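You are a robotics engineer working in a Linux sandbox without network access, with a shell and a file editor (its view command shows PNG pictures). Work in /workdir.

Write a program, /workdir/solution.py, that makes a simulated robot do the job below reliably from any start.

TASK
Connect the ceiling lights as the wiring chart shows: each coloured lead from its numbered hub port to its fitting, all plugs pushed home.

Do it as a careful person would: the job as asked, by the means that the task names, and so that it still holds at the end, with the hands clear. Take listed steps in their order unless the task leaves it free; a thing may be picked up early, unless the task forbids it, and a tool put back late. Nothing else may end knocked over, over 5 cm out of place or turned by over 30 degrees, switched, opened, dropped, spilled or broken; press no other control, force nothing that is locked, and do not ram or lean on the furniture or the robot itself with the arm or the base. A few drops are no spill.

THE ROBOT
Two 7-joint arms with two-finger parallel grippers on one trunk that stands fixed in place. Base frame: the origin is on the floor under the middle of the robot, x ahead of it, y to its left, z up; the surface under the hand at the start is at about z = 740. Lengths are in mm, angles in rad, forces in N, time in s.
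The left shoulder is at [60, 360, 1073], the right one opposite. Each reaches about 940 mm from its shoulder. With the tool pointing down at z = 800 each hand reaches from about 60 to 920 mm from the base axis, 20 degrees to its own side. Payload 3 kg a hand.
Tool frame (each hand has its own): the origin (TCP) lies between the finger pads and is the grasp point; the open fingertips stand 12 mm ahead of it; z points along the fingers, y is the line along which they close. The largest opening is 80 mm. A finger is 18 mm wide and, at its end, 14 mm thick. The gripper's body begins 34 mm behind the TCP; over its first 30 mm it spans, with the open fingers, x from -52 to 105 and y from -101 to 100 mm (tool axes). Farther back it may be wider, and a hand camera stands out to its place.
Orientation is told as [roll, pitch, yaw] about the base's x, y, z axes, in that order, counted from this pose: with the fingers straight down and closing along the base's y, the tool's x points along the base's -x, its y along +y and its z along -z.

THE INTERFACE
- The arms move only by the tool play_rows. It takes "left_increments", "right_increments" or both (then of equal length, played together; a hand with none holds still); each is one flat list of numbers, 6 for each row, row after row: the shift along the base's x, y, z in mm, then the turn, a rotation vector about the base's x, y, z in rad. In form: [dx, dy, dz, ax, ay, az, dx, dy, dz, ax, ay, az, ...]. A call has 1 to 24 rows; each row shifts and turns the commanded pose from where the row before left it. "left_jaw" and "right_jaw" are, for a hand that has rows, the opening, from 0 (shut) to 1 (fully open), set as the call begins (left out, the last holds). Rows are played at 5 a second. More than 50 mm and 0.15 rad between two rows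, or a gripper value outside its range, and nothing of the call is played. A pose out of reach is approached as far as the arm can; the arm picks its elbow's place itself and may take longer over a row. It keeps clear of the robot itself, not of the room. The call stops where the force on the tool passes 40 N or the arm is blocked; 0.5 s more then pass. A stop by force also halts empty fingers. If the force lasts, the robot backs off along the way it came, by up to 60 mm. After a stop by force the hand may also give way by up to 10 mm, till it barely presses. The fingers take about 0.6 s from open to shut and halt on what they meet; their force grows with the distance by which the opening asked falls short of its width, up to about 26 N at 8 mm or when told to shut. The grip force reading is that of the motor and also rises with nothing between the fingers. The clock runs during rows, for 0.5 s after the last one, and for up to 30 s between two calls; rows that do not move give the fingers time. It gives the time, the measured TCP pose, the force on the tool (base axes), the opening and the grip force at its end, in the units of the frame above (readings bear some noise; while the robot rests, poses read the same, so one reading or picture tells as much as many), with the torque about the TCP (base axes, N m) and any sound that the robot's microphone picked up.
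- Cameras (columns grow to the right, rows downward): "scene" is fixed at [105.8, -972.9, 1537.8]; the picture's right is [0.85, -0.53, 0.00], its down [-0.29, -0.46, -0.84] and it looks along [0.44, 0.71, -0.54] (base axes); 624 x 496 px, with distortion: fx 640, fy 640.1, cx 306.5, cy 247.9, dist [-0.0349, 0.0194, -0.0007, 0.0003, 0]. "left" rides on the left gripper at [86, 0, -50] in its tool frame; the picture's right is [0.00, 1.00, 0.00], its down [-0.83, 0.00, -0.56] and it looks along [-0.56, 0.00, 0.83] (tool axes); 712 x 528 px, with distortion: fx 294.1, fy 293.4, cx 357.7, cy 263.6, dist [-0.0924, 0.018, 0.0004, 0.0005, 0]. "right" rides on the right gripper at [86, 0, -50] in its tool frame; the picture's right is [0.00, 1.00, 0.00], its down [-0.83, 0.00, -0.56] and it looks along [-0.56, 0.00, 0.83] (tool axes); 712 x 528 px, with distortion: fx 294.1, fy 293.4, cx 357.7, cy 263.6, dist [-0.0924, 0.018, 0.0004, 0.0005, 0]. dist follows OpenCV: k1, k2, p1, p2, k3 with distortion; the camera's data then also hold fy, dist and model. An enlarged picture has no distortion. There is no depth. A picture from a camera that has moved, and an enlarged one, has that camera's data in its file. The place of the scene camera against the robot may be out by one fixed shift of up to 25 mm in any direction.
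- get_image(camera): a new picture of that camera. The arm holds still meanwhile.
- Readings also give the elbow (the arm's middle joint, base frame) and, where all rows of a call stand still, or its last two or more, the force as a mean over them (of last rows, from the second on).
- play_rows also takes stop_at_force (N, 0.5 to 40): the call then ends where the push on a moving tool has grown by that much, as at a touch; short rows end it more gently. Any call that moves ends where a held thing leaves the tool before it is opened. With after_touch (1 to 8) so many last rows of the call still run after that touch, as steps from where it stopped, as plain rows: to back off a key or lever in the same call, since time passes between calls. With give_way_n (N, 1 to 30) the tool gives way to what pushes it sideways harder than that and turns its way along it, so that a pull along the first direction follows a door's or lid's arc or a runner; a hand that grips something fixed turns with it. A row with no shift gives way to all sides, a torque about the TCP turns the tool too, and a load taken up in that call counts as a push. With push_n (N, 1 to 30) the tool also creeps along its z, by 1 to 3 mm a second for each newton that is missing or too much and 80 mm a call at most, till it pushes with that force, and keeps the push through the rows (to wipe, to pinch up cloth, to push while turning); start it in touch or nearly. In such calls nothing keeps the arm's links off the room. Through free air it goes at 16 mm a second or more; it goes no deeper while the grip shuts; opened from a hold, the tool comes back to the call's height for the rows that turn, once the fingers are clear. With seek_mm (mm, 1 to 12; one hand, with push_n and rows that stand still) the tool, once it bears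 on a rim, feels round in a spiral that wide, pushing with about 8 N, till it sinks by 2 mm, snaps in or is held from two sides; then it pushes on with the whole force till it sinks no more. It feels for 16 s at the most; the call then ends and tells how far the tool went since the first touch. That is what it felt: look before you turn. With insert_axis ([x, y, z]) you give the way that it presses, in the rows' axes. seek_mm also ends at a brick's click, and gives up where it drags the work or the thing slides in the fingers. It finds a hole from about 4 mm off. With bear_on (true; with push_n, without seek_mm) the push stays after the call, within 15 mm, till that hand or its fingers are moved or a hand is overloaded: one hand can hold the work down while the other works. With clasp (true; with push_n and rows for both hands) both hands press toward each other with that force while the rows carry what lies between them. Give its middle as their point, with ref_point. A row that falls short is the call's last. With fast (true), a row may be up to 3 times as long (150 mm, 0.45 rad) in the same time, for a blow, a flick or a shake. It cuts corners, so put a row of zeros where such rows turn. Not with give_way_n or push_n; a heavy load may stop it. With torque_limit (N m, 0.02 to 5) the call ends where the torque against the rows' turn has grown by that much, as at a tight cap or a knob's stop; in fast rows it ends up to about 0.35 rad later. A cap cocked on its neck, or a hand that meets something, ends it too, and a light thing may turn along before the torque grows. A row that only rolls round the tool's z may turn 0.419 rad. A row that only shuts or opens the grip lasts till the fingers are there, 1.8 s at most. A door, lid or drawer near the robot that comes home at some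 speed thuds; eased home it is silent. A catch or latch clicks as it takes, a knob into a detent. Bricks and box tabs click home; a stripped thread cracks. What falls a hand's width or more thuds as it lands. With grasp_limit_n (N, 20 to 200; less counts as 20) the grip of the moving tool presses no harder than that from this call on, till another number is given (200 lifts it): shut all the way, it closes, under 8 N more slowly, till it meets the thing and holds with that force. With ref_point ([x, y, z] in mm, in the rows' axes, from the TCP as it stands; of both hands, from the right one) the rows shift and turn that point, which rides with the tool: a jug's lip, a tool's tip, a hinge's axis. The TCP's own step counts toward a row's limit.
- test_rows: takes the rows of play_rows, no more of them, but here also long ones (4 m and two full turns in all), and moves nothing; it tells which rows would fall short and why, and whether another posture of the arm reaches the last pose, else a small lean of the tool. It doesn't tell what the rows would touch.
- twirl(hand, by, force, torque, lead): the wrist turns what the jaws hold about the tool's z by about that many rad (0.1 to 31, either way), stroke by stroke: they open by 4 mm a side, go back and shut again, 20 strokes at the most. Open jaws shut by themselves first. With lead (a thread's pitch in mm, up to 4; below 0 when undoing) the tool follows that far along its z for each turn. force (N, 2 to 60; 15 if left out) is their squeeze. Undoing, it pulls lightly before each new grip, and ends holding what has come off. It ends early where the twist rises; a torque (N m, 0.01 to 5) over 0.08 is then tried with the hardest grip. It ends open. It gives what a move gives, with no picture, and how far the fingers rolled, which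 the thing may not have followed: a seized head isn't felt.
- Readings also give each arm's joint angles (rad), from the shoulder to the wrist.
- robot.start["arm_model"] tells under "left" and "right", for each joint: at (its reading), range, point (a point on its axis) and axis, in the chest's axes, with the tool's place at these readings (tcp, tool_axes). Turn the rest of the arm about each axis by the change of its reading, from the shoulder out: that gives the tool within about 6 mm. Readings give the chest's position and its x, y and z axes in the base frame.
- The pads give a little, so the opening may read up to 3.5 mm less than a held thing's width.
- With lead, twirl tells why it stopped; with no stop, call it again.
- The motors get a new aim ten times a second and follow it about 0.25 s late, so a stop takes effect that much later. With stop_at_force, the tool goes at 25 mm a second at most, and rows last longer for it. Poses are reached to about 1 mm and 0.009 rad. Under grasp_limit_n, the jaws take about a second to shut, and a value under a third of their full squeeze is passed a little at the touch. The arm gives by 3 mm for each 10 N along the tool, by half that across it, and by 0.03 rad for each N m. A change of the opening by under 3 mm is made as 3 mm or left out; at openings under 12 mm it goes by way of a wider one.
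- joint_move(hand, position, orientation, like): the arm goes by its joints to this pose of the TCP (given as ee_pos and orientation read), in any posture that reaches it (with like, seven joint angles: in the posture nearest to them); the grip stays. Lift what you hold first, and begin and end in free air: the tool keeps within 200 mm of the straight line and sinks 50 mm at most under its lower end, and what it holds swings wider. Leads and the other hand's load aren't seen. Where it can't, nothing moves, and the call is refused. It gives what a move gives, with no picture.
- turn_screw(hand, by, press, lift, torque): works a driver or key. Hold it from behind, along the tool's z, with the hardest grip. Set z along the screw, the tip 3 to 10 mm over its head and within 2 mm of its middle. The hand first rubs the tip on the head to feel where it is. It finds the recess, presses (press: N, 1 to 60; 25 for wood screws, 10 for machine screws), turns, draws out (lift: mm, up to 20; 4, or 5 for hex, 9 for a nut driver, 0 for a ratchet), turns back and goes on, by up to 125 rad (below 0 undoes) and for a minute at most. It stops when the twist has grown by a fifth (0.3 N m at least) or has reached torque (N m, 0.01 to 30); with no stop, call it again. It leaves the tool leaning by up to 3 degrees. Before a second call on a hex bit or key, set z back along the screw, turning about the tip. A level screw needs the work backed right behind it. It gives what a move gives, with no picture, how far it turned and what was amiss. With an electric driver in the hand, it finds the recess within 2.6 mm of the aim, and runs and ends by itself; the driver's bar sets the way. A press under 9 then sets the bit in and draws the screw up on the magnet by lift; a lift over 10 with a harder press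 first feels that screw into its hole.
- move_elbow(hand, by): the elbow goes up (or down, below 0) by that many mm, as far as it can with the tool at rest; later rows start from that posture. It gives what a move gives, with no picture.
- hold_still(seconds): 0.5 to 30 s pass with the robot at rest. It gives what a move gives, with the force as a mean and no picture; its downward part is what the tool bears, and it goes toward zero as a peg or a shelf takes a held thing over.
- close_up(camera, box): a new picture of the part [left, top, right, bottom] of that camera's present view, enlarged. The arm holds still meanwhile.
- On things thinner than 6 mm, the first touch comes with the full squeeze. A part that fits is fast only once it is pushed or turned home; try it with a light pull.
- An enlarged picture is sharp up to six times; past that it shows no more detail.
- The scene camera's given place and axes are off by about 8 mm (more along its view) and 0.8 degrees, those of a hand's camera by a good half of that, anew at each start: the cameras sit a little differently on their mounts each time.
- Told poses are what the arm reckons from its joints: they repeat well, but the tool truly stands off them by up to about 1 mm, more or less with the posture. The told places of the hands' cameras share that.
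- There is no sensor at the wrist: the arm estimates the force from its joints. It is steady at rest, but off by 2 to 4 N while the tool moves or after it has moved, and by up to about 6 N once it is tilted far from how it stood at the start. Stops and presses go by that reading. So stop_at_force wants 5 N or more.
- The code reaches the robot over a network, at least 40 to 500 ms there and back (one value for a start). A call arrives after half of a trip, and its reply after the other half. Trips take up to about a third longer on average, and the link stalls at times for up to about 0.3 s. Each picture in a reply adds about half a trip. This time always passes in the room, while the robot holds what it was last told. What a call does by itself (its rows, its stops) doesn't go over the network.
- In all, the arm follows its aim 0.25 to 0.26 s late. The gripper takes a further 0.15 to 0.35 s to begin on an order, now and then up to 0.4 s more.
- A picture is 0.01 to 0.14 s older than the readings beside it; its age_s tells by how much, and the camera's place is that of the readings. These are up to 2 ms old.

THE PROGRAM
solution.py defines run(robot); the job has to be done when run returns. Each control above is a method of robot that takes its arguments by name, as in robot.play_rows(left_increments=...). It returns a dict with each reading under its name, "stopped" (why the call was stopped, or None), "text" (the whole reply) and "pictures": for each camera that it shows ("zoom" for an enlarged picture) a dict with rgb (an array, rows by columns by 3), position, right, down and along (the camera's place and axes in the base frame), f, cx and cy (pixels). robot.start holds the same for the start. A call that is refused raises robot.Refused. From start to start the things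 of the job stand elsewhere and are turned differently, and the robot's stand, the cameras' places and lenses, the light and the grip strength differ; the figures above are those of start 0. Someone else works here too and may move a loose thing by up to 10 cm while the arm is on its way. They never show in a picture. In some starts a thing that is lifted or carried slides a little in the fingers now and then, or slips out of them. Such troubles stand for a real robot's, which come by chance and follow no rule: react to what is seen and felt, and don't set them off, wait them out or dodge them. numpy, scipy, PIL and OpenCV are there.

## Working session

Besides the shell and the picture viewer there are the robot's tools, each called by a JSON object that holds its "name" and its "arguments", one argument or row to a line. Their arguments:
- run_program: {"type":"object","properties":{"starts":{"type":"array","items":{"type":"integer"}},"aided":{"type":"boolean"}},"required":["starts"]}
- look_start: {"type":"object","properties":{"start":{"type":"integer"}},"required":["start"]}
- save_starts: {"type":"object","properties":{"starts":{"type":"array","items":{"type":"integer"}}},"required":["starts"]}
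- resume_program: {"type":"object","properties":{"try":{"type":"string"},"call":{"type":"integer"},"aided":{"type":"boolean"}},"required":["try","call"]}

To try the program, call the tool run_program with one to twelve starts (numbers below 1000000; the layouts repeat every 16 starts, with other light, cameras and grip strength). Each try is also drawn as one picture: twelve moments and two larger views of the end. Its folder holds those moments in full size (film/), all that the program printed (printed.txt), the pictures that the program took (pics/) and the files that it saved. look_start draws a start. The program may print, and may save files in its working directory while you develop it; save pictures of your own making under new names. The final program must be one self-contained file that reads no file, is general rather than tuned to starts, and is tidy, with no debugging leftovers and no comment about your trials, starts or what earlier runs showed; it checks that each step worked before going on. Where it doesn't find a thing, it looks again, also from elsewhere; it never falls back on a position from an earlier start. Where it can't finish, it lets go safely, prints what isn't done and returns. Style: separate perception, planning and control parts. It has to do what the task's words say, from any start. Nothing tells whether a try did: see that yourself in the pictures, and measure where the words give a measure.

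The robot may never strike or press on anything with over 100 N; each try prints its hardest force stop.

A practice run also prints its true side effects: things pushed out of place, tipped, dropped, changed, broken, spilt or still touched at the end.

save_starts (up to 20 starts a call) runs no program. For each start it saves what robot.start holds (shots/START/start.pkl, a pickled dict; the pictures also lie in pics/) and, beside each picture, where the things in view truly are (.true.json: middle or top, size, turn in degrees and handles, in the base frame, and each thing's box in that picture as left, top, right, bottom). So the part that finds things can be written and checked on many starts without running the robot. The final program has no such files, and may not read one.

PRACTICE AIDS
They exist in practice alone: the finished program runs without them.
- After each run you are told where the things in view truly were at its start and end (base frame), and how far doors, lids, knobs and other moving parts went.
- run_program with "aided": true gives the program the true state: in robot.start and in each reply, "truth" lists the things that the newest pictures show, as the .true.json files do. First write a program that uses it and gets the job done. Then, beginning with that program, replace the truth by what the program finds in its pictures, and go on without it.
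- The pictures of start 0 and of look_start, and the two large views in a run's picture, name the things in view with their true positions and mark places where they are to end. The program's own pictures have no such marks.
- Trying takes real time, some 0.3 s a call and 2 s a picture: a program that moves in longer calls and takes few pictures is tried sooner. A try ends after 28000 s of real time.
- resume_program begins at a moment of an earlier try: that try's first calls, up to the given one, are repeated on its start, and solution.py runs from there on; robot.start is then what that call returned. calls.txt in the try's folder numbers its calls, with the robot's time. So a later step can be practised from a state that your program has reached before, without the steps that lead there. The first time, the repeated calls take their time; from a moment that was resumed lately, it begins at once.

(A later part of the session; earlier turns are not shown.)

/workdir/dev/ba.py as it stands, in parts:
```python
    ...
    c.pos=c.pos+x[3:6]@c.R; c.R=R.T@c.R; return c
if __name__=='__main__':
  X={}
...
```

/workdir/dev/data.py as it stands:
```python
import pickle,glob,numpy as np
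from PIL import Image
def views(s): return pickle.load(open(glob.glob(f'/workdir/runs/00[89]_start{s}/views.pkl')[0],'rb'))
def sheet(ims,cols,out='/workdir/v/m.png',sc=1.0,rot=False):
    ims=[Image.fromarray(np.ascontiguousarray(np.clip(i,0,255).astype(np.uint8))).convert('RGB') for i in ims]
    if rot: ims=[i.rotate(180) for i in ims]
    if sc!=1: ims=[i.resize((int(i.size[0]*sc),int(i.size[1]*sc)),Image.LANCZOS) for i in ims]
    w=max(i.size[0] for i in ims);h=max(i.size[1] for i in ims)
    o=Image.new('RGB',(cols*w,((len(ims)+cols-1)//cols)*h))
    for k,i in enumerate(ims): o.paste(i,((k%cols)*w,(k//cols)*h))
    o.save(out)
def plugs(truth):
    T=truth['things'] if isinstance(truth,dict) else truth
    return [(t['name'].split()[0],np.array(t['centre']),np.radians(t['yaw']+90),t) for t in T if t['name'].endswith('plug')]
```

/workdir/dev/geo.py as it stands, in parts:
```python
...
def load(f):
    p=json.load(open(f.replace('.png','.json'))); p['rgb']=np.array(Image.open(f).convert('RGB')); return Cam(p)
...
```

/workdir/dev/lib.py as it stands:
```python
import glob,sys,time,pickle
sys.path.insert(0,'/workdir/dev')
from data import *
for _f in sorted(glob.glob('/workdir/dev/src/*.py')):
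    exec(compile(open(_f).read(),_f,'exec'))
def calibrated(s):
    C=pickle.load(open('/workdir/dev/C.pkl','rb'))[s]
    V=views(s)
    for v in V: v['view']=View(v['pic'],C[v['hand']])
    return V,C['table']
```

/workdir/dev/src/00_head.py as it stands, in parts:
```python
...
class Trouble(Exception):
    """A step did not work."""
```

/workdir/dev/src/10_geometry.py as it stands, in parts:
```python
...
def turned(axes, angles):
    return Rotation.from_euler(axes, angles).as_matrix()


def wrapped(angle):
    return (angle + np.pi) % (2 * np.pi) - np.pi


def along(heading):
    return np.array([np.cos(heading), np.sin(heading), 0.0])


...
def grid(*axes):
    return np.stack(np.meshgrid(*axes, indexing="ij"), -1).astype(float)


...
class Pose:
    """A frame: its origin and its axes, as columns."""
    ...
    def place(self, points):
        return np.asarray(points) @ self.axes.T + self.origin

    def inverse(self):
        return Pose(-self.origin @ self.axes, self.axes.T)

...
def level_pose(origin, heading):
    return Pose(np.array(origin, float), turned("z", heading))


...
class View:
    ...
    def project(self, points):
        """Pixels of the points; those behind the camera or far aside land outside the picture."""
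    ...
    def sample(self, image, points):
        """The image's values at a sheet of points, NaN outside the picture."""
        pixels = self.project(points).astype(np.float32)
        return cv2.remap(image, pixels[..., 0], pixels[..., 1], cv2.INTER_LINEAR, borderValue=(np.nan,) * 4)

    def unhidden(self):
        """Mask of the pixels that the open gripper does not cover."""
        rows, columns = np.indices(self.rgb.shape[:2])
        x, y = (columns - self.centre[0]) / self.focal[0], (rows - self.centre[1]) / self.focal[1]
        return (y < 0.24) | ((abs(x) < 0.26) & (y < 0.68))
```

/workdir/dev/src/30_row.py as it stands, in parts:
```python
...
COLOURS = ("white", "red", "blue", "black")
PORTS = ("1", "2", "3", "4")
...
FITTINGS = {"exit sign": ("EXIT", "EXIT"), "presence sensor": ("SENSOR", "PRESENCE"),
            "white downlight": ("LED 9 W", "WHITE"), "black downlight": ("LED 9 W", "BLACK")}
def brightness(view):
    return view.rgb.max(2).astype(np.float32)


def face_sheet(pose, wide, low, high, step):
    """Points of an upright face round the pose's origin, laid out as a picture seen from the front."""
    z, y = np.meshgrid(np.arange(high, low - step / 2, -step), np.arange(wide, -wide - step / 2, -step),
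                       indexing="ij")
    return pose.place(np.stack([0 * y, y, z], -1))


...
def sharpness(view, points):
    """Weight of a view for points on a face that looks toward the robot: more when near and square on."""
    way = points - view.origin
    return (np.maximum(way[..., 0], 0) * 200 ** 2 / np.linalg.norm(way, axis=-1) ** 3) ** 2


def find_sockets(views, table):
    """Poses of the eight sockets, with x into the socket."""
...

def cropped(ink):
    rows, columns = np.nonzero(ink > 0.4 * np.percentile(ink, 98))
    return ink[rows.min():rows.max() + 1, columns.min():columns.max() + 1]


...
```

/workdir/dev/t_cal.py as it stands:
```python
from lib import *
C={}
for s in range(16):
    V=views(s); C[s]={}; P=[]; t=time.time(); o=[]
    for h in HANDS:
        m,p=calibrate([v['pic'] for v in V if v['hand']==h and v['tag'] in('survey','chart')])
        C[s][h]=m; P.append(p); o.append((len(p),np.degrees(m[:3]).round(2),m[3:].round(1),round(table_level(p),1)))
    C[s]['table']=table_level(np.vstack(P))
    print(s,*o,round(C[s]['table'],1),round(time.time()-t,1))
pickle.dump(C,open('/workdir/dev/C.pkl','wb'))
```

View /workdir/v/m.png

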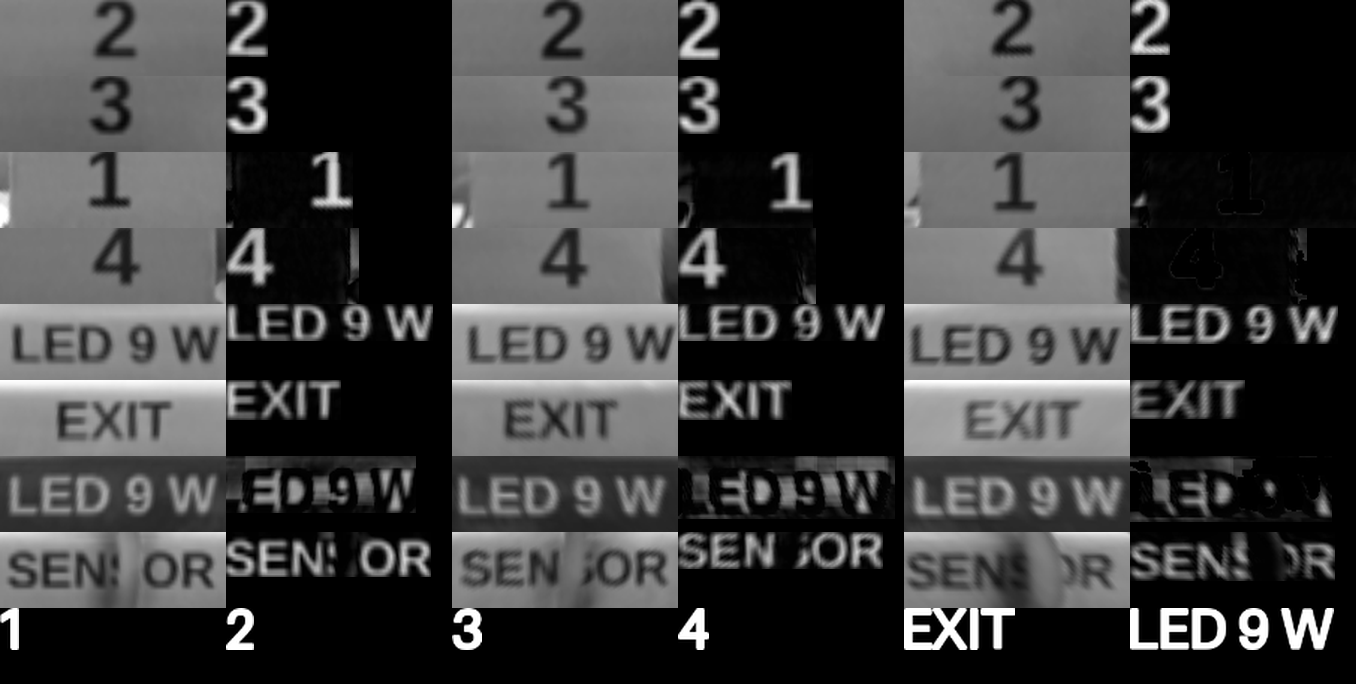

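```bash
cd /workdir/dev; python3 - <<'E'
s=open('src/30_row.py').read()
s=s[:s.index('def cropped(ink)')]
s+='''def word_likeness(ink, word, heights):
    """How well the word, with letters of one of these heights in pixels, fits round each pixel."""
    sheet = Image.new("L", (60 * len(word) + 40, 100))
    ImageDraw.Draw(sheet).text((20, 15), word, 255, ImageFont.load_default(60), stroke_width=2)
    left, top, right, bottom = sheet.getbbox()
    letters = np.array(sheet.crop((left - 14, top - 10, right + 14, bottom + 10)), np.float32)
    best = np.full(ink.shape, -1.0)
    for height, stretch in itertools.product(heights, (0.92, 0.96, 1.0, 1.04, 1.08, 1.12)):
        scale = height / (bottom - top)
        shape = cv2.resize(letters, None, fx=scale * stretch, fy=scale, interpolation=cv2.INTER_AREA)
        if shape.shape[0] <= ink.shape[0] and shape.shape[1] <= ink.shape[1]:
            fit = cv2.matchTemplate(*(cv2.GaussianBlur(image, (0, 0), height / 14) for image in (ink, shape)),
                                    cv2.TM_CCOEFF_NORMED)
            part = best[shape.shape[0] // 2:, shape.shape[1] // 2:][:fit.shape[0], :fit.shape[1]]
            np.maximum(part, fit, out=part)
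    return best


def ink_of(face):
    """How much darker than the paper round it each pixel is, with a faint grain that keeps bare paper from matching."""
    face = np.nan_to_num(face)
    paper = cv2.morphologyEx(face, cv2.MORPH_CLOSE, np.ones((13, 13)))
    return ((paper - face) / (paper + 20) + np.random.default_rng(0).normal(0, 0.05, face.shape)).astype(np.float32)


def assigned(scores, names, what):
    """One name for each row of scores; one row may be illegible, as it gets the name left over."""
    rows, columns = linear_sum_assignment(-np.array(scores))
    DEBUG.append((what, np.array(scores)[:, columns]))
    if np.sort(np.array(scores)[rows, columns])[1] < 0.6:
        raise Trouble(f"{what} cannot be read")
    return [names[column] for column in columns]


def name_sockets(views, poses):
    """The sockets by name, from the label over each and the shade of its box."""
    faces = []
    for pose in poses:
        seen = (view.sample(np.where(view.unhidden(), brightness(view), np.nan), face_sheet(pose, 36, 5, 34, 0.5))
                for view in sorted(views, key=lambda view: -sharpness(view, pose.origin)))
        faces.append(list(itertools.islice((face for face in seen if np.isfinite(face).all()), 2)))
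    dark = int(np.argmin([np.median(face) for face in faces]))
    faces[dark] = [255 - face for face in faces[dark]]
    labels = {port: (port, (28, 31, 34)) for port in PORTS}
    labels.update({name: (label, (18, 19.5, 21)) for name, (label, _) in FITTINGS.items()})
    scores = [[max(word_likeness(ink_of(face), *label).max() for face in faces[k])
               - ((name == "black downlight") != (k == dark)) for name, label in labels.items()]
              for k in range(len(poses))]
    return dict(zip(assigned(scores, list(labels), "the labels on the boxes"), poses))


def find_chart(points, face, table):
    """Pose of the board behind the boxes (x into it, z up its slope), from the features that lie on it."""
    points = points[(points[:, 0] > face + 70) & (points[:, 0] < face + 400) & (points[:, 2] > table + 40)]
    if len(points) < 20:
        raise Trouble("the wiring chart cannot be seen")
    trios = points[np.random.default_rng(0).integers(len(points), size=(300, 3))]
    normals = np.cross(trios[:, 1] - trios[:, 0], trios[:, 2] - trios[:, 0])
    near = abs(((points[:, None] - trios[:, 0]) * normals).sum(2)) < 5 * np.linalg.norm(normals, axis=1)
    points = points[near[:, near.sum(0).argmax()]]
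    normal = np.linalg.svd(points - points.mean(0), full_matrices=False)[2][2]
    normal *= np.sign(normal[0])
    axes = turned("yz", [-np.arcsin(normal[2]), np.arctan2(normal[1], normal[0])])
    return Pose(axes @ np.percentile(points @ axes, [2, 98], axis=0).mean(0), axes)


def read_chart(view, board):
    """For each colour of lead, its port and its fitting.  The chart's rows are the ports, from the top."""
    step = 0.7
    ink = ink_of(view.sample(brightness(view), face_sheet(board, 270, -190, 190, step)))
    DEBUG.append(("ink", ink))
    heights = np.arange(10, 15.1, 0.7) / step
    likeness, rows = word_likeness(ink, "LEAD", heights), []
    for _ in PORTS:
        row, column = np.unravel_index(likeness.argmax(), likeness.shape)
        rows.append((row, column))
        likeness[max(row - 30, 0):row + 30] = -1

    def read(words, start, end, what):
        windows = [ink[max(row - 24, 0):row + 24, max(column + round(start / step), 0):column + round(end / step)]
                   for row, column in sorted(rows)]
        return assigned([[word_likeness(window, word, heights).max() if window.size else -1
                          for word in words.values()] for window in windows], list(words), what)

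    colours = read({colour: colour.upper() for colour in COLOURS}, -105, -15, "the chart's leads")
    fittings = read({name: word for name, (_, word) in FITTINGS.items()}, 50, 200, "the chart's fittings")
    return dict(zip(colours, zip(PORTS, fittings)))


'''
open('src/30_row.py','w').write(s)
E
sed -i 's/^from data import \*/from data import *\nDEBUG=[]/' lib.py
sed -i "s/C\[s\]\['table'\]=table_level(np.vstack(P))/C[s]['table']=table_level(np.vstack(P)); C[s]['pts']=np.vstack(P)/" t_cal.py; python3 t_cal.py >/dev/null
cat > t_row.py <<'E'
from lib import *
np.set_printoptions(precision=2,suppress=True,linewidth=200)
S={};C=pickle.load(open('C.pkl','rb'));ims=[]
def margins(): 
    r=[(w[-8:],float(np.diag(sc).min().round(2)),float((np.diag(sc)-(sc-9*np.eye(len(sc))).max(1)).min().round(2))) for w,sc in DEBUG if w!='ink']; DEBUG.clear(); return r
for s in range(16):
    V,tz=calibrated(s); t=time.time()
    W=[v['view'] for v in V if v['tag']=='survey']
    try:
        P=find_sockets(W,tz); N=name_sockets(W,P)
    except Trouble as e: print(s,e,DEBUG[-1]); continue
    o=np.mean([p.origin[1] for p in P])
    S[s]={k:(p.origin,p.heading) for k,p in N.items()}
    print(s,P[0].origin[[0,2]],round(np.degrees(P[0].heading),2),round(o,1),[round(float(p.origin[1]-o),1) for k,p in sorted(N.items())],margins(),round(time.time()-t,1))
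    B=find_chart(C[s]['pts'],775,tz); t=time.time()
    for v in V:
        if v['tag']=='chartz' and v['hand']=='right':
            try: r=read_chart(v['view'],B)
            except Trouble as e: r=e
            ims.append(DEBUG[0][1]*400)
            print('    ',B.origin.round(),np.degrees(Rotation.from_matrix(B.axes).as_euler('xyz')).round(),r=={'white':('1','white downlight'),'red':('2','exit sign'),'blue':('3','presence sensor'),'black':('4','black downlight')},margins(),round(time.time()-t,1))
pickle.dump(S,open('S.pkl','wb')); sheet(ims,4,sc=0.6)
E
python3 t_row.py
```

```text
0 [773.98 770.79] -0.05 -0.5 [77.7, 26.0, -25.8, -77.5, -182.5, 297.5, -297.3, 182.0] [('he boxes', 0.92, 0.09)] 3.3
     [969. -75. 841.] [ 0. 30.  2.] True [("'s leads", 0.87, 0.25), ('fittings', 0.89, 0.17)] 1.1
1 [773.78 770.32] -0.06 0.3 [77.7, 26.0, -25.8, -77.5, -181.8, 296.0, -296.5, 182.0] [('he boxes', 0.84, 0.1)] 3.1
     [ 963. -113.  839.] [-0. 30. 12.] True [("'s leads", 0.86, 0.25), ('fittings', 0.9, 0.16)] 1.1
2 [773.57 770.72] -0.13 -0.4 [77.6, 25.9, -25.9, -77.6, -181.9, 295.9, -295.1, 181.1] [('he boxes', 0.92, 0.09)] 3.2
     [937. -41. 840.] [ 0. 30.  0.] True [("'s leads", 0.86, 0.25), ('fittings', 0.89, 0.16)] 1.2
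3 [774.11 771.01] -0.03 0.3 [78.5, 26.0, -25.8, -78.3, -182.5, 297.5, -297.3, 182.0] [('he boxes', 0.89, 0.08)] 3.2
     [1002. -105.  841.] [-0. 30. 10.] True [("'s leads", 0.85, 0.24), ('fittings', 0.9, 0.16)] 1.1
4 [774.07 770.05] 0.04 -49.1 [77.6, 25.9, -25.9, -77.6, -181.1, 296.6, -296.6, 181.1] [('he boxes', 0.92, 0.08)] 3.1
     [1028.   89.  838.] [ 0. 30. -6.] True [("'s leads", 0.86, 0.24), ('fittings', 0.89, 0.17)] 1.1
5 [773.57 770.82] 0.12 -0.3 [77.5, 25.8, -26.0, -77.7, -181.2, 296.5, -296.0, 181.0] [('he boxes', 0.92, 0.08)] 3.1
     [1015.  -82.  839.] [-0. 30.  2.] True [("'s leads", 0.86, 0.26), ('fittings', 0.9, 0.17)] 1.1
6 [773.97 770.32] -0.07 -49.9 [77.6, 25.9, -25.9, -77.6, -181.9, 296.6, -296.6, 181.9] [('he boxes', 0.9, 0.08)] 3.3
     [929. -69. 842.] [-0. 30.  4.] True [("'s leads", 0.86, 0.25), ('fittings', 0.9, 0.16)] 1.2
7 [774.39 770.9 ] 0.24 0.7 [78.1, 26.3, -26.2, -77.9, -182.2, 297.1, -296.9, 181.6] [('he boxes', 0.91, 0.07)] 3.3
     [1034. -100.  839.] [-0. 30.  4.] True [("'s leads", 0.86, 0.26), ('fittings', 0.89, 0.14)] 1.2
8 [774.26 770.93] 0.02 0.6 [78.2, 25.7, -26.1, -77.8, -182.1, 296.4, -296.1, 181.7] [('he boxes', 0.92, 0.06)] 3.3
     [1038.  -67.  839.] [ 0. 30.  4.] True [("'s leads", 0.84, 0.25), ('fittings', 0.89, 0.15)] 1.1
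9 [774.77 770.63] 0.03 1.0 [77.7, 26.0, -25.8, -78.3, -182.5, 298.2, -298.0, 182.7] [('he boxes', 0.92, 0.07)] 3.2
     [1003.  111.  839.] [  0.  30. -17.] True [("'s leads", 0.85, 0.26), ('fittings', 0.88, 0.16)] 1.1
10 [774.57 770.36] -0.16 -0.1 [78.1, 26.3, -26.2, -77.9, -182.2, 297.1, -297.7, 182.3] [('he boxes', 0.91, 0.08)] 3.2
     [988. -34. 840.] [-0. 30.  7.] True [("'s leads", 0.86, 0.26), ('fittings', 0.89, 0.17)] 1.1
11 [774.07 770.7 ] 0.04 -50.0 [77.7, 26.0, -25.8, -77.5, -181.8, 296.7, -297.3, 182.0] [('he boxes', 0.92, 0.09)] 3.3
     [931.  32. 842.] [-0. 30. -0.] True [("'s leads", 0.87, 0.26), ('fittings', 0.9, 0.16)] 1.2
12 [773.57 770.74] 0.12 -50.3 [78.1, 25.6, -26.2, -77.9, -181.4, 296.3, -296.2, 181.6] [('he boxes', 0.88, 0.09)] 3.2
     [1047.  -62.  840.] [-0. 30.  4.] True [("'s leads", 0.86, 0.25), ('fittings', 0.9, 0.16)] 1.1
13 [775.07 770.55] -0.24 -100.2 [77.7, 26.0, -25.8, -78.3, -183.3, 298.2, -297.3, 182.7] [('he boxes', 0.92, 0.09)] 3.2
     [1053.  -79.  839.] [-0. 30. -5.] True [("'s leads", 0.86, 0.26), ('fittings', 0.89, 0.16)] 1.2
14 [774.46 770.67] 0.09 -0.5 [77.7, 26.0, -25.8, -77.5, -182.5, 297.5, -297.3, 182.0] [('he boxes', 0.92, 0.09)] 3.2
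     [974. -59. 841.] [ 0. 30.  2.] True [("'s leads", 0.86, 0.26), ('fittings', 0.88, 0.16)] 1.1
15 [773.34 772.03] 0.07 -0.8 [78.0, 26.2, -25.5, -78.0, -181.5, 296.2, -297.0, 181.5] [('he boxes', 0.89, 0.08)] 3.2
     [984.  63. 840.] [ 0. 30. -1.] True [("'s leads", 0.84, 0.25), ('fittings', 0.89, 0.15)] 1.1
```

View /workdir/v/m.png

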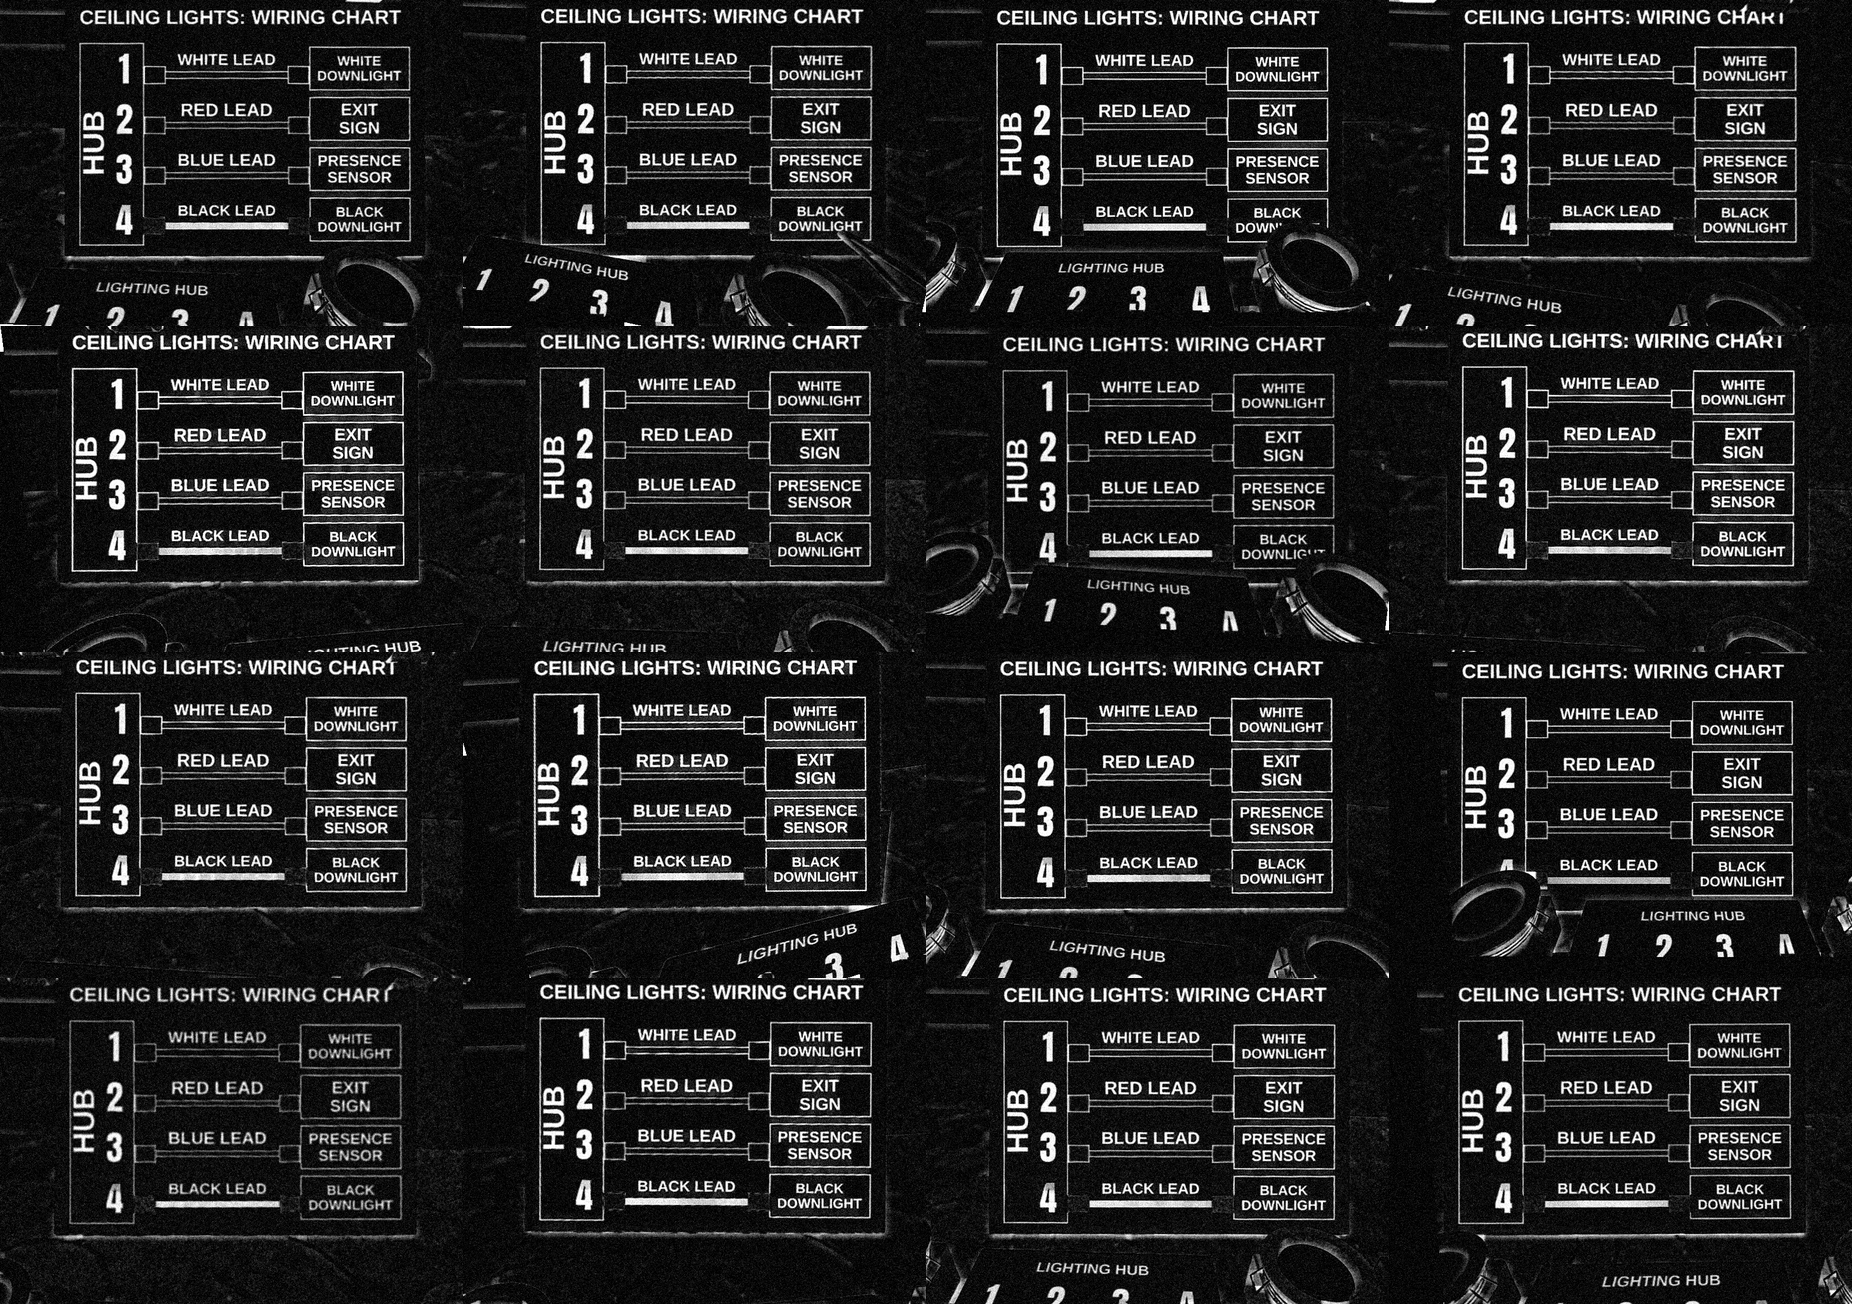

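```bash
cd /workdir/dev; cat > t.py <<'E'
from lib import *
rng=np.random.default_rng(0)
D={k:[] for k in COLOURS+('table',)}; tm=[]
def hull(v,pose,lo,hi):
    return cv2.convexHull(v.project(pose.place(grid(*zip(lo,hi)).reshape(-1,3))).round().astype(np.int32))
for s in range(16):
    V,tz=calibrated(s)
    for v in V:
        if v['tag']!='survey': continue
        w=v['view']; L=np.log(cv2.GaussianBlur(w.rgb,(0,0),0.8).astype(np.float32)+8); un=w.unhidden()
        G=grid(np.arange(545,750,4),np.arange(-560,480,4),[740])[:,:,0]
        T=w.sample(np.where(un[...,None],L,np.nan).astype(np.float32),G).reshape(-1,3); T=T[np.isfinite(T[:,0])]
        ref=np.median(T,0); 
        fing=L[470:500,np.r_[100:140,570:610]].reshape(-1,3); fw=np.median(fing,0)
        tm.append(np.r_[ref-ref.mean()-(fw-fw.mean()),ref.mean()-fw.mean(),ref-ref.mean()])
        D['table'].append((T-ref)[rng.integers(len(T),size=300)])
        for c,p,h,t in plugs(v['truth']):
            m=np.zeros(un.shape,np.uint8); cv2.fillConvexPoly(m,hull(w,level_pose(p,h),(-24,-11,-6),(10,11,6)),1)
            x=L[(m>0)&un]
            if len(x)>100: D[c].append((x-ref)[rng.integers(len(x),size=60)])
tm=np.array(tm); print(np.percentile(tm,[0,5,50,95,100],axis=0).round(2))
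im=np.full((2,800,900,3),255,np.uint8)
col=dict(table=(200,150,60),white=(0,200,0),red=(255,0,0),blue=(0,0,255),black=(0,0,0))
for k in ('table',)+COLOURS:
    x=np.vstack(D[k]); l=x.mean(1); rb=x[:,0]-x[:,2]; rg=x[:,0]-x[:,1]
    print(k,np.percentile(np.c_[l,rb,rg],[1,10,50,90,99],axis=0).round(2).T.tolist())
    for j,a in enumerate((rb,rg)):
        u=np.clip(450+a*300,0,899).astype(int); w=np.clip(400-l*280,0,799).astype(int); im[j,w,u]=col[k]
im[:,400,::4]=0; im[:,::4,450]=0
sheet(im,2)
E
python3 t.py
```

```text
[[ 0.11 -0.04 -0.17 -0.65  0.06 -0.05 -0.15]
 [ 0.12 -0.03 -0.16 -0.54  0.1  -0.05 -0.14]
 [ 0.16 -0.03 -0.13 -0.31  0.14 -0.03 -0.11]
 [ 0.19 -0.02 -0.1  -0.14  0.17 -0.02 -0.07]
 [ 0.2  -0.01 -0.09 -0.07  0.19 -0.01 -0.04]]
table [[-0.91, -0.32, 0.0, 0.35, 0.8], [-1.13, -0.23, -0.01, 0.07, 0.59], [-0.53, -0.15, -0.01, 0.05, 0.65]]
white [[0.12, 0.38, 0.77, 0.86, 0.91], [-0.32, -0.3, -0.27, -0.23, -0.2], [-0.22, -0.21, -0.18, -0.16, -0.13]]
red [[-0.87, -0.59, -0.01, 0.22, 0.45], [0.15, 0.39, 0.69, 1.13, 1.25], [0.26, 0.48, 0.76, 1.1, 1.19]]
blue [[-0.79, -0.53, 0.25, 0.45, 0.6], [-1.6, -1.47, -1.22, -0.9, -0.67], [-0.78, -0.72, -0.6, -0.42, -0.31]]
black [[-1.38, -1.04, -0.23, 0.07, 0.2], [-0.39, -0.36, -0.33, -0.25, -0.12], [-0.24, -0.22, -0.19, -0.14, -0.06]]
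```

View /workdir/v/m.png

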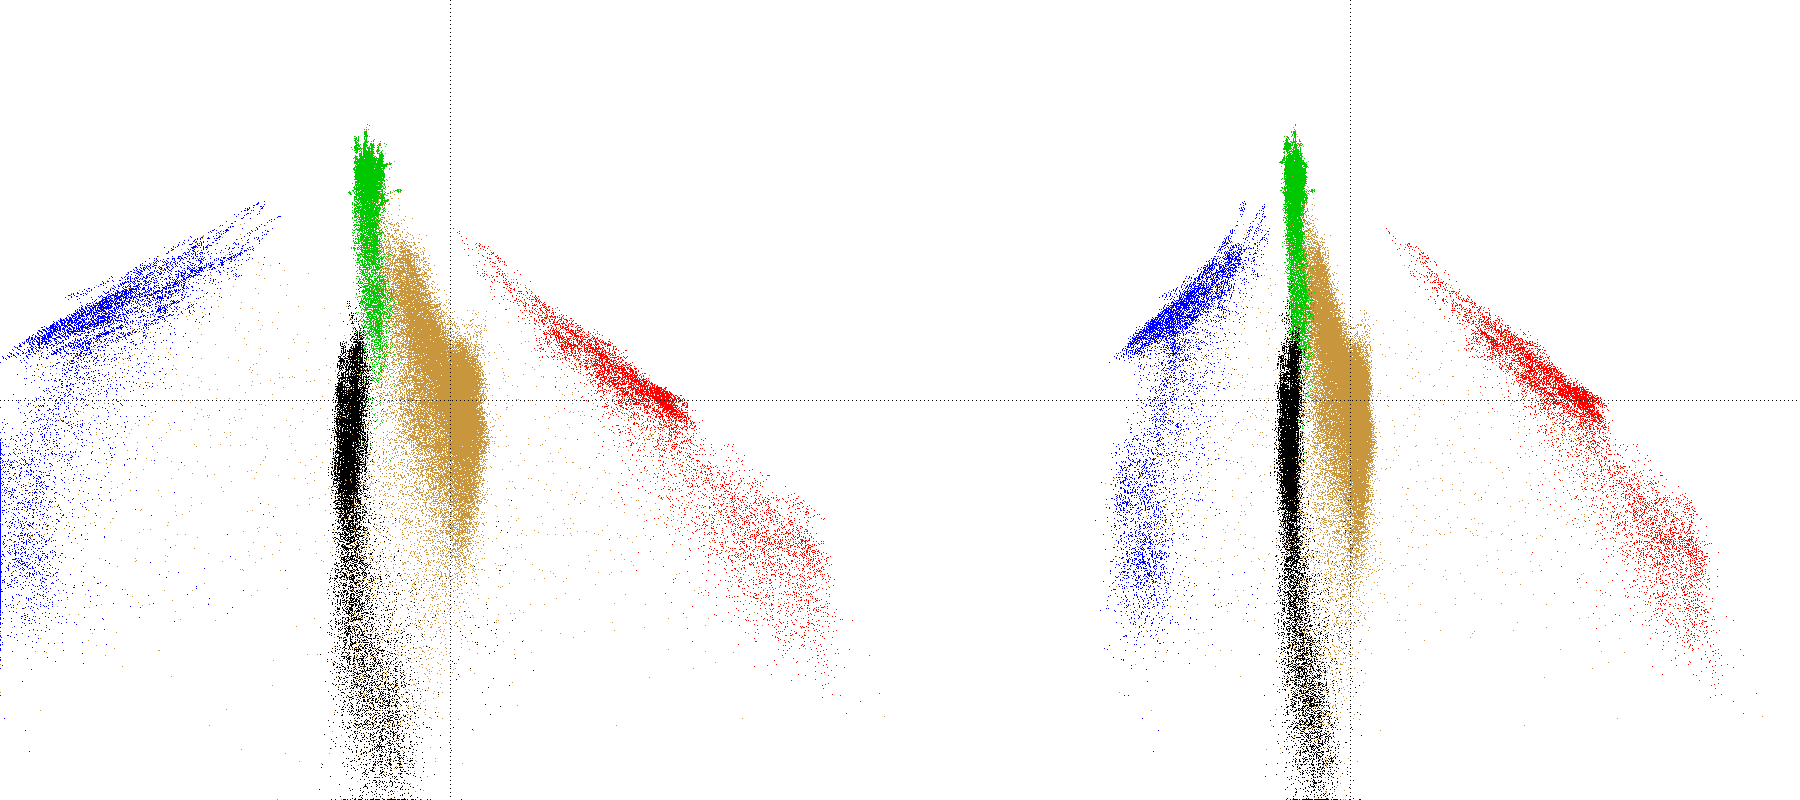

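```bash
cd /workdir/dev; cat > src/40_plugs.py <<'E'
# ======================================================================
# Perception: plugs and leads
# ======================================================================

BODY = np.array([(PLUG_REAR, -PLUG_WIDTH / 2, -PLUG_HEIGHT / 2), (PLUG_SHOULDER, PLUG_WIDTH / 2, PLUG_HEIGHT / 2)])
NOSE = np.array([(PLUG_SHOULDER, -11.0, -5.0), (PLUG_TIP, 11.0, 5.0)])


def ramp(value, zero, one):
    return np.clip((value - zero) / (one - zero), 0, 1)


def crosses(box, start, way, near):
    """Whether the lines start + t * way meet the box at some t above near."""
    way = np.where(abs(way) < 1e-6, 1e-6, way)
    first, second = (box[0] - start) / way, (box[1] - start) / way
    enter, leave = np.minimum(first, second).max(-1), np.maximum(first, second).min(-1)
    return leave > np.maximum(enter, near)


def plug_edges():
    """Points on the plug's edges, with each edge's direction and the normals of its two faces."""
    edges = []
    for box, axis, ends in itertools.product((BODY, NOSE), range(3), itertools.product((0, 1), repeat=2)):
        others = [k for k in range(3) if k != axis]
        normals = np.eye(3)[others] * (2 * np.array(ends) - 1)[:, None]
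        corner = np.zeros(3)
        corner[others] = box[ends, others]
        if box is NOSE and normals[0, 0] < 0:
            continue
        low, high = box[0, axis] + 3, box[1, axis] - 3
        for place in np.linspace(low, high, 2 + int((high - low) / 6)):
            edges.append([corner + place * np.eye(3)[axis] - 0.45 * normals.sum(0), np.eye(3)[axis], *normals])
    return np.array(edges, np.float32).transpose(1, 0, 2)


EDGES = plug_edges()
INSIDE = np.vstack([grid((-23, -12, 0, 10), (-11, 0, 11), (-4, 7)).reshape(-1, 3),
                    grid((18, 24), (-9, -3, 3, 9), (3,)).reshape(-1, 3),
                    grid((-30, -33, -36, -39, -42), (0,), (0,)).reshape(-1, 3)])
AROUND = np.vstack([grid((-22, -10, 2, 12, 24), (-18, 18), (-6, 8)).reshape(-1, 3),
                    grid((31, 35), (-8, -3, 3, 8), (2,)).reshape(-1, 3),
                    grid((-32, -36, -40), (-11, 11), (-2, 2)).reshape(-1, 3)])


class Look:
    """A view, prepared for finding the leads in it."""

    def __init__(self, view, table):
        self.view, self.table = view, table
        self.clear = view.unhidden()
        self.tones = np.log(view.rgb.astype(np.float32) + 8)
        tones = cv2.GaussianBlur(self.tones, (0, 0), 1.0)
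        top = view.sample(np.where(self.clear[..., None], tones, np.nan), table.sheet(4))
        wood = np.nanmedian(top.reshape(-1, 3), axis=0)
        gripper = np.median(tones[-12:, 200:-200].reshape(-1, 3), axis=0)
        light = (tones - wood).mean(2)
        red, green, blue = (tones - gripper).transpose(2, 0, 1)
        warmth = (red - blue) / max((wood - gripper)[0] - (wood - gripper)[2], 0.15)
        grey = ramp(warmth, 0.55, 0.25) * ramp(warmth, -1.0, -0.5)
        self.masks = {"white": grey * ramp(light, -0.1, 0.45), "black": grey * ramp(light, 0.4, 0.15),
                      "red": ramp(red - green, 0.3, 0.5), "blue": ramp(blue - red, 0.2, 0.45)}

    def likeness(self, colour, origins, axes, blur):
        """For many poses: how well a plug so placed explains the picture's edges and colours, from 0 to 1."""
        eye = np.einsum("ni,nij->nj", self.view.origin - origins, axes)[:, None].astype(np.float32)

        def pixels(points):
            return self.view.project(points @ axes.transpose(0, 2, 1) + origins[:, None]).astype(np.float32)

        def values(image, where):
            return cv2.remap(image, where[..., 0], where[..., 1], cv2.INTER_LINEAR)

        def mean(terms, weights):
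            return (terms * weights).sum(1) / (weights.sum(1) + 1)

        points, ways, *normals = EDGES
        facing = np.maximum(*(((eye - points) * normal).sum(2) for normal in normals)) > 0
        seen = facing & ~crosses(BODY * 0.9, points, eye - points, 0) & ~crosses(NOSE - [(0, -1, -1), (1, 1, 1)], points, eye - points, 0)
        here = pixels(points)
        aside = (pixels(points + ways) - here)[..., ::-1] * np.float32((1, -1))
        aside *= blur / (np.linalg.norm(aside, axis=2, keepdims=True) + 1e-6)
        tones = self.blurred(blur)
        step = np.linalg.norm(values(tones, here + aside) - values(tones, here - aside), axis=2)
        edges = mean(step / (step + 0.25), seen)
        mask = self.masks[colour]
        free = ~crosses(BODY * 1.1, AROUND, eye - AROUND, -9) & ~crosses(NOSE * 1.1, AROUND, eye - AROUND, -9)
        fill = values(mask, pixels(INSIDE)).mean(1) - 0.7 * mean(values(mask, pixels(AROUND)), free)
        return 0.7 * edges + 0.5 * fill

    def blurred(self, blur):
        cache = self.__dict__.setdefault("cache", {})
        if blur not in cache:
            cache[blur] = cv2.GaussianBlur(self.tones, (0, 0), blur)
        return cache[blur]

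    def scale(self, point):
        """Pixels for each mm there."""
        return self.view.focal[0] / ((point - self.view.origin) @ self.view.axes[:, 2])

    def fit(self, colour, pose, spread, rounds=7):
        """The best pose near this one, and its likeness; spread is in the plug's own shifts and turns."""
        random, best = np.random.default_rng(0), np.zeros(6)
        spread = np.array(spread, float)
        for k in range(rounds):
            tries = best + random.normal(size=(160, 6)) * spread
            tries[0] = best
            origins, axes = pose.place(tries[:, :3]), pose.axes @ Rotation.from_rotvec(tries[:, 3:]).as_matrix()
            blur = max(1.0, round(self.scale(pose.origin) * (1.6 if k < 3 else 0.8) * 2) / 2)
            scores = self.likeness(colour, origins, axes, blur)
            elite = tries[np.argsort(-scores)[:14]]
            best, spread = elite.mean(0), 0.25 * spread + 0.75 * elite.std(0)
        top = scores.argmax()
        return Pose(origins[top], axes[top]), scores[top]

    def plugs(self, colour):
        """The plugs of that colour that lie on the table, best first, as (pose, likeness)."""
        sheet = self.table.sheet(3) + (PLUG_HEIGHT - 4) * UP
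        mask = np.nan_to_num(self.view.sample(np.where(self.clear, self.masks[colour], 0), sheet))
        seeds = sheet[(cv2.blur(mask, (7, 7)) > 0.6) & (cv2.blur(mask, (27, 27)) < 0.7)]
        seeds = seeds[np.linalg.norm(seeds - self.view.origin, axis=1) < 450]
        if not len(seeds):
            return []
        seeds[:, 2] = self.table.level + PLUG_HEIGHT / 2
        headings = np.arange(0, 2 * np.pi, np.pi / 12)
        scores = np.array([self.likeness(colour, seeds + 6 * along(heading), turned("z", [heading] * len(seeds)).reshape(-1, 3, 3), 2.5)
                           for heading in headings])
        places = seeds + 6 * np.array([along(heading) for heading in headings])[:, None]
        found = []
        for _ in range(8):
            turn, seed = np.unravel_index(scores.argmax(), scores.shape)
            if scores[turn, seed] < 0.3:
                break
            found.append(self.fit(colour, level_pose(places[turn, seed], headings[turn]), (2.5, 2.5, 0, 0, 0, 0.12)))
            scores[(np.linalg.norm(seeds - seeds[seed], axis=1) < 14) & (abs(wrapped(headings - headings[turn])) < 0.8)[:, None]] = 0
        return distinct(found)


def overlap(a, b):
    """Whether two plugs so placed would fill the same room."""
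    return crosses(BODY * 0.85, (a.inverse() @ b).place(INSIDE[:32]), 1e-6 * UP, -1).any() if False else \
        (abs((a.inverse() @ b).place(INSIDE[:32])[:, :2]) < (22, 11)).all(1).any()


def distinct(found):
    kept = []
    for pose, score in sorted(found, key=lambda item: -item[1]):
        if not any(overlap(pose, other) for other, _ in kept):
            kept.append((pose, score))
    return kept


@dataclass
class Table:
    level: float
    front: float
    back: float
    right: float
    left: float

    def sheet(self, step):
        return grid(np.arange(self.front, self.back, step), np.arange(self.right, self.left, step), [self.level])[:, :, 0]


E
cat > t_plug.py <<'E'
from lib import *
np.set_printoptions(precision=2,suppress=True,linewidth=200)
def draw(im,v,p,c):
    for box in (BODY,NOSE):
        P=v.project(p.place(grid(*box.T).reshape(-1,3)))
        for i in range(8):
            for b in (1,2,4):
                if i<i^b and (i&1 or b==1): cv2.line(im,tuple((P[i]*16).astype(int)),tuple((P[i^b]*16).astype(int)),c,1,cv2.LINE_AA,4)
if __name__=='__main__':
  E=[];ims=[]
  for s in map(int,sys.argv[1:]):
    V,tz=calibrated(s); T=Table(tz,530,765,-620,620)
    truth={(c,tuple(p)):(c,p,h) for v in V for c,p,h,t in plugs(v['truth'])}.values()
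    for k in (0,1,8,9):
        t=time.time(); L=Look(V[k]['view'],T); im=L.view.rgb.copy(); o=[]
        for c in COLOURS:
            F=L.plugs(c)
            for p,sc in F:
                d=[(np.linalg.norm(p.origin[:2]-q[:2]),np.degrees(wrapped(p.heading-h))) for cc,q,h in truth if cc==c]
                d=min(d); o.append((c[:3],round(float(sc),2),round(float(d[0]),1),round(float(d[1]))))
                E.append((COLOURS.index(c),sc,*d))
                draw(im,L.view,p,(0,255,0) if sc>0.5 else (255,0,255))
        print(s,k,round(time.time()-t,1),*o)
        ims+=[im,np.dstack([L.masks['red']+L.masks['white'],L.masks['white']+0.6*L.masks['black'],L.masks['blue']+L.masks['white']])*255]
  sheet(ims[:16],4,sc=0.66,rot=True); np.save('E.npy',E)
E
python3 t_plug.py 1 15
```

```text
1 0 1.0 ('blu', 0.96, 0.4, 1) ('blu', 0.95, 0.9, -1)
1 1 2.9 ('whi', 0.95, 0.9, -1) ('whi', 0.9, 1.2, 0) ('blu', 0.97, 0.9, 0) ('blu', 0.96, 1.2, -1) ('bla', 0.84, 1.1, 0) ('bla', 0.81, 0.9, -1)
1 8 2.6 ('whi', 0.9, 1.2, -1) ('whi', 0.83, 1.5, 2) ('red', 0.96, 0.9, 1) ('red', 0.96, 1.4, 0) ('bla', 0.48, 145.2, -160)
1 9 3.2 ('whi', 1.01, 1.1, 0) ('whi', 0.91, 1.6, -1) ('red', 0.94, 1.5, 0) ('red', 0.9, 0.9, 0) ('bla', 0.89, 2.6, -1) ('bla', 0.86, 1.9, -1)
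15 0 1.8 ('blu', 0.94, 1.7, 1) ('blu', 0.93, 1.5, -1) ('bla', 0.85, 1.6, -1) ('bla', 0.81, 1.7, 0)
15 1 3.0 ('whi', 0.95, 1.3, 0) ('whi', 0.91, 0.5, 0) ('blu', 0.92, 2.1, -1) ('blu', 0.91, 2.9, 0) ('bla', 0.81, 1.2, -1) ('bla', 0.74, 1.3, 0) ('bla', 0.6, 195.1, -132)
15 8 2.7 ('whi', 0.42, 62.4, 53) ('whi', 0.35, 449.8, -84) ('red', 0.91, 1.4, 0) ('red', 0.88, 0.9, -1) ('bla', 0.55, 331.1, -173) ('bla', 0.44, 257.8, 53)
15 9 3.1 ('whi', 0.93, 0.9, 0) ('whi', 0.93, 1.1, 0) ('red', 0.9, 2.2, 2) ('bla', 0.89, 1.0, 0) ('bla', 0.88, 0.3, 1)
```

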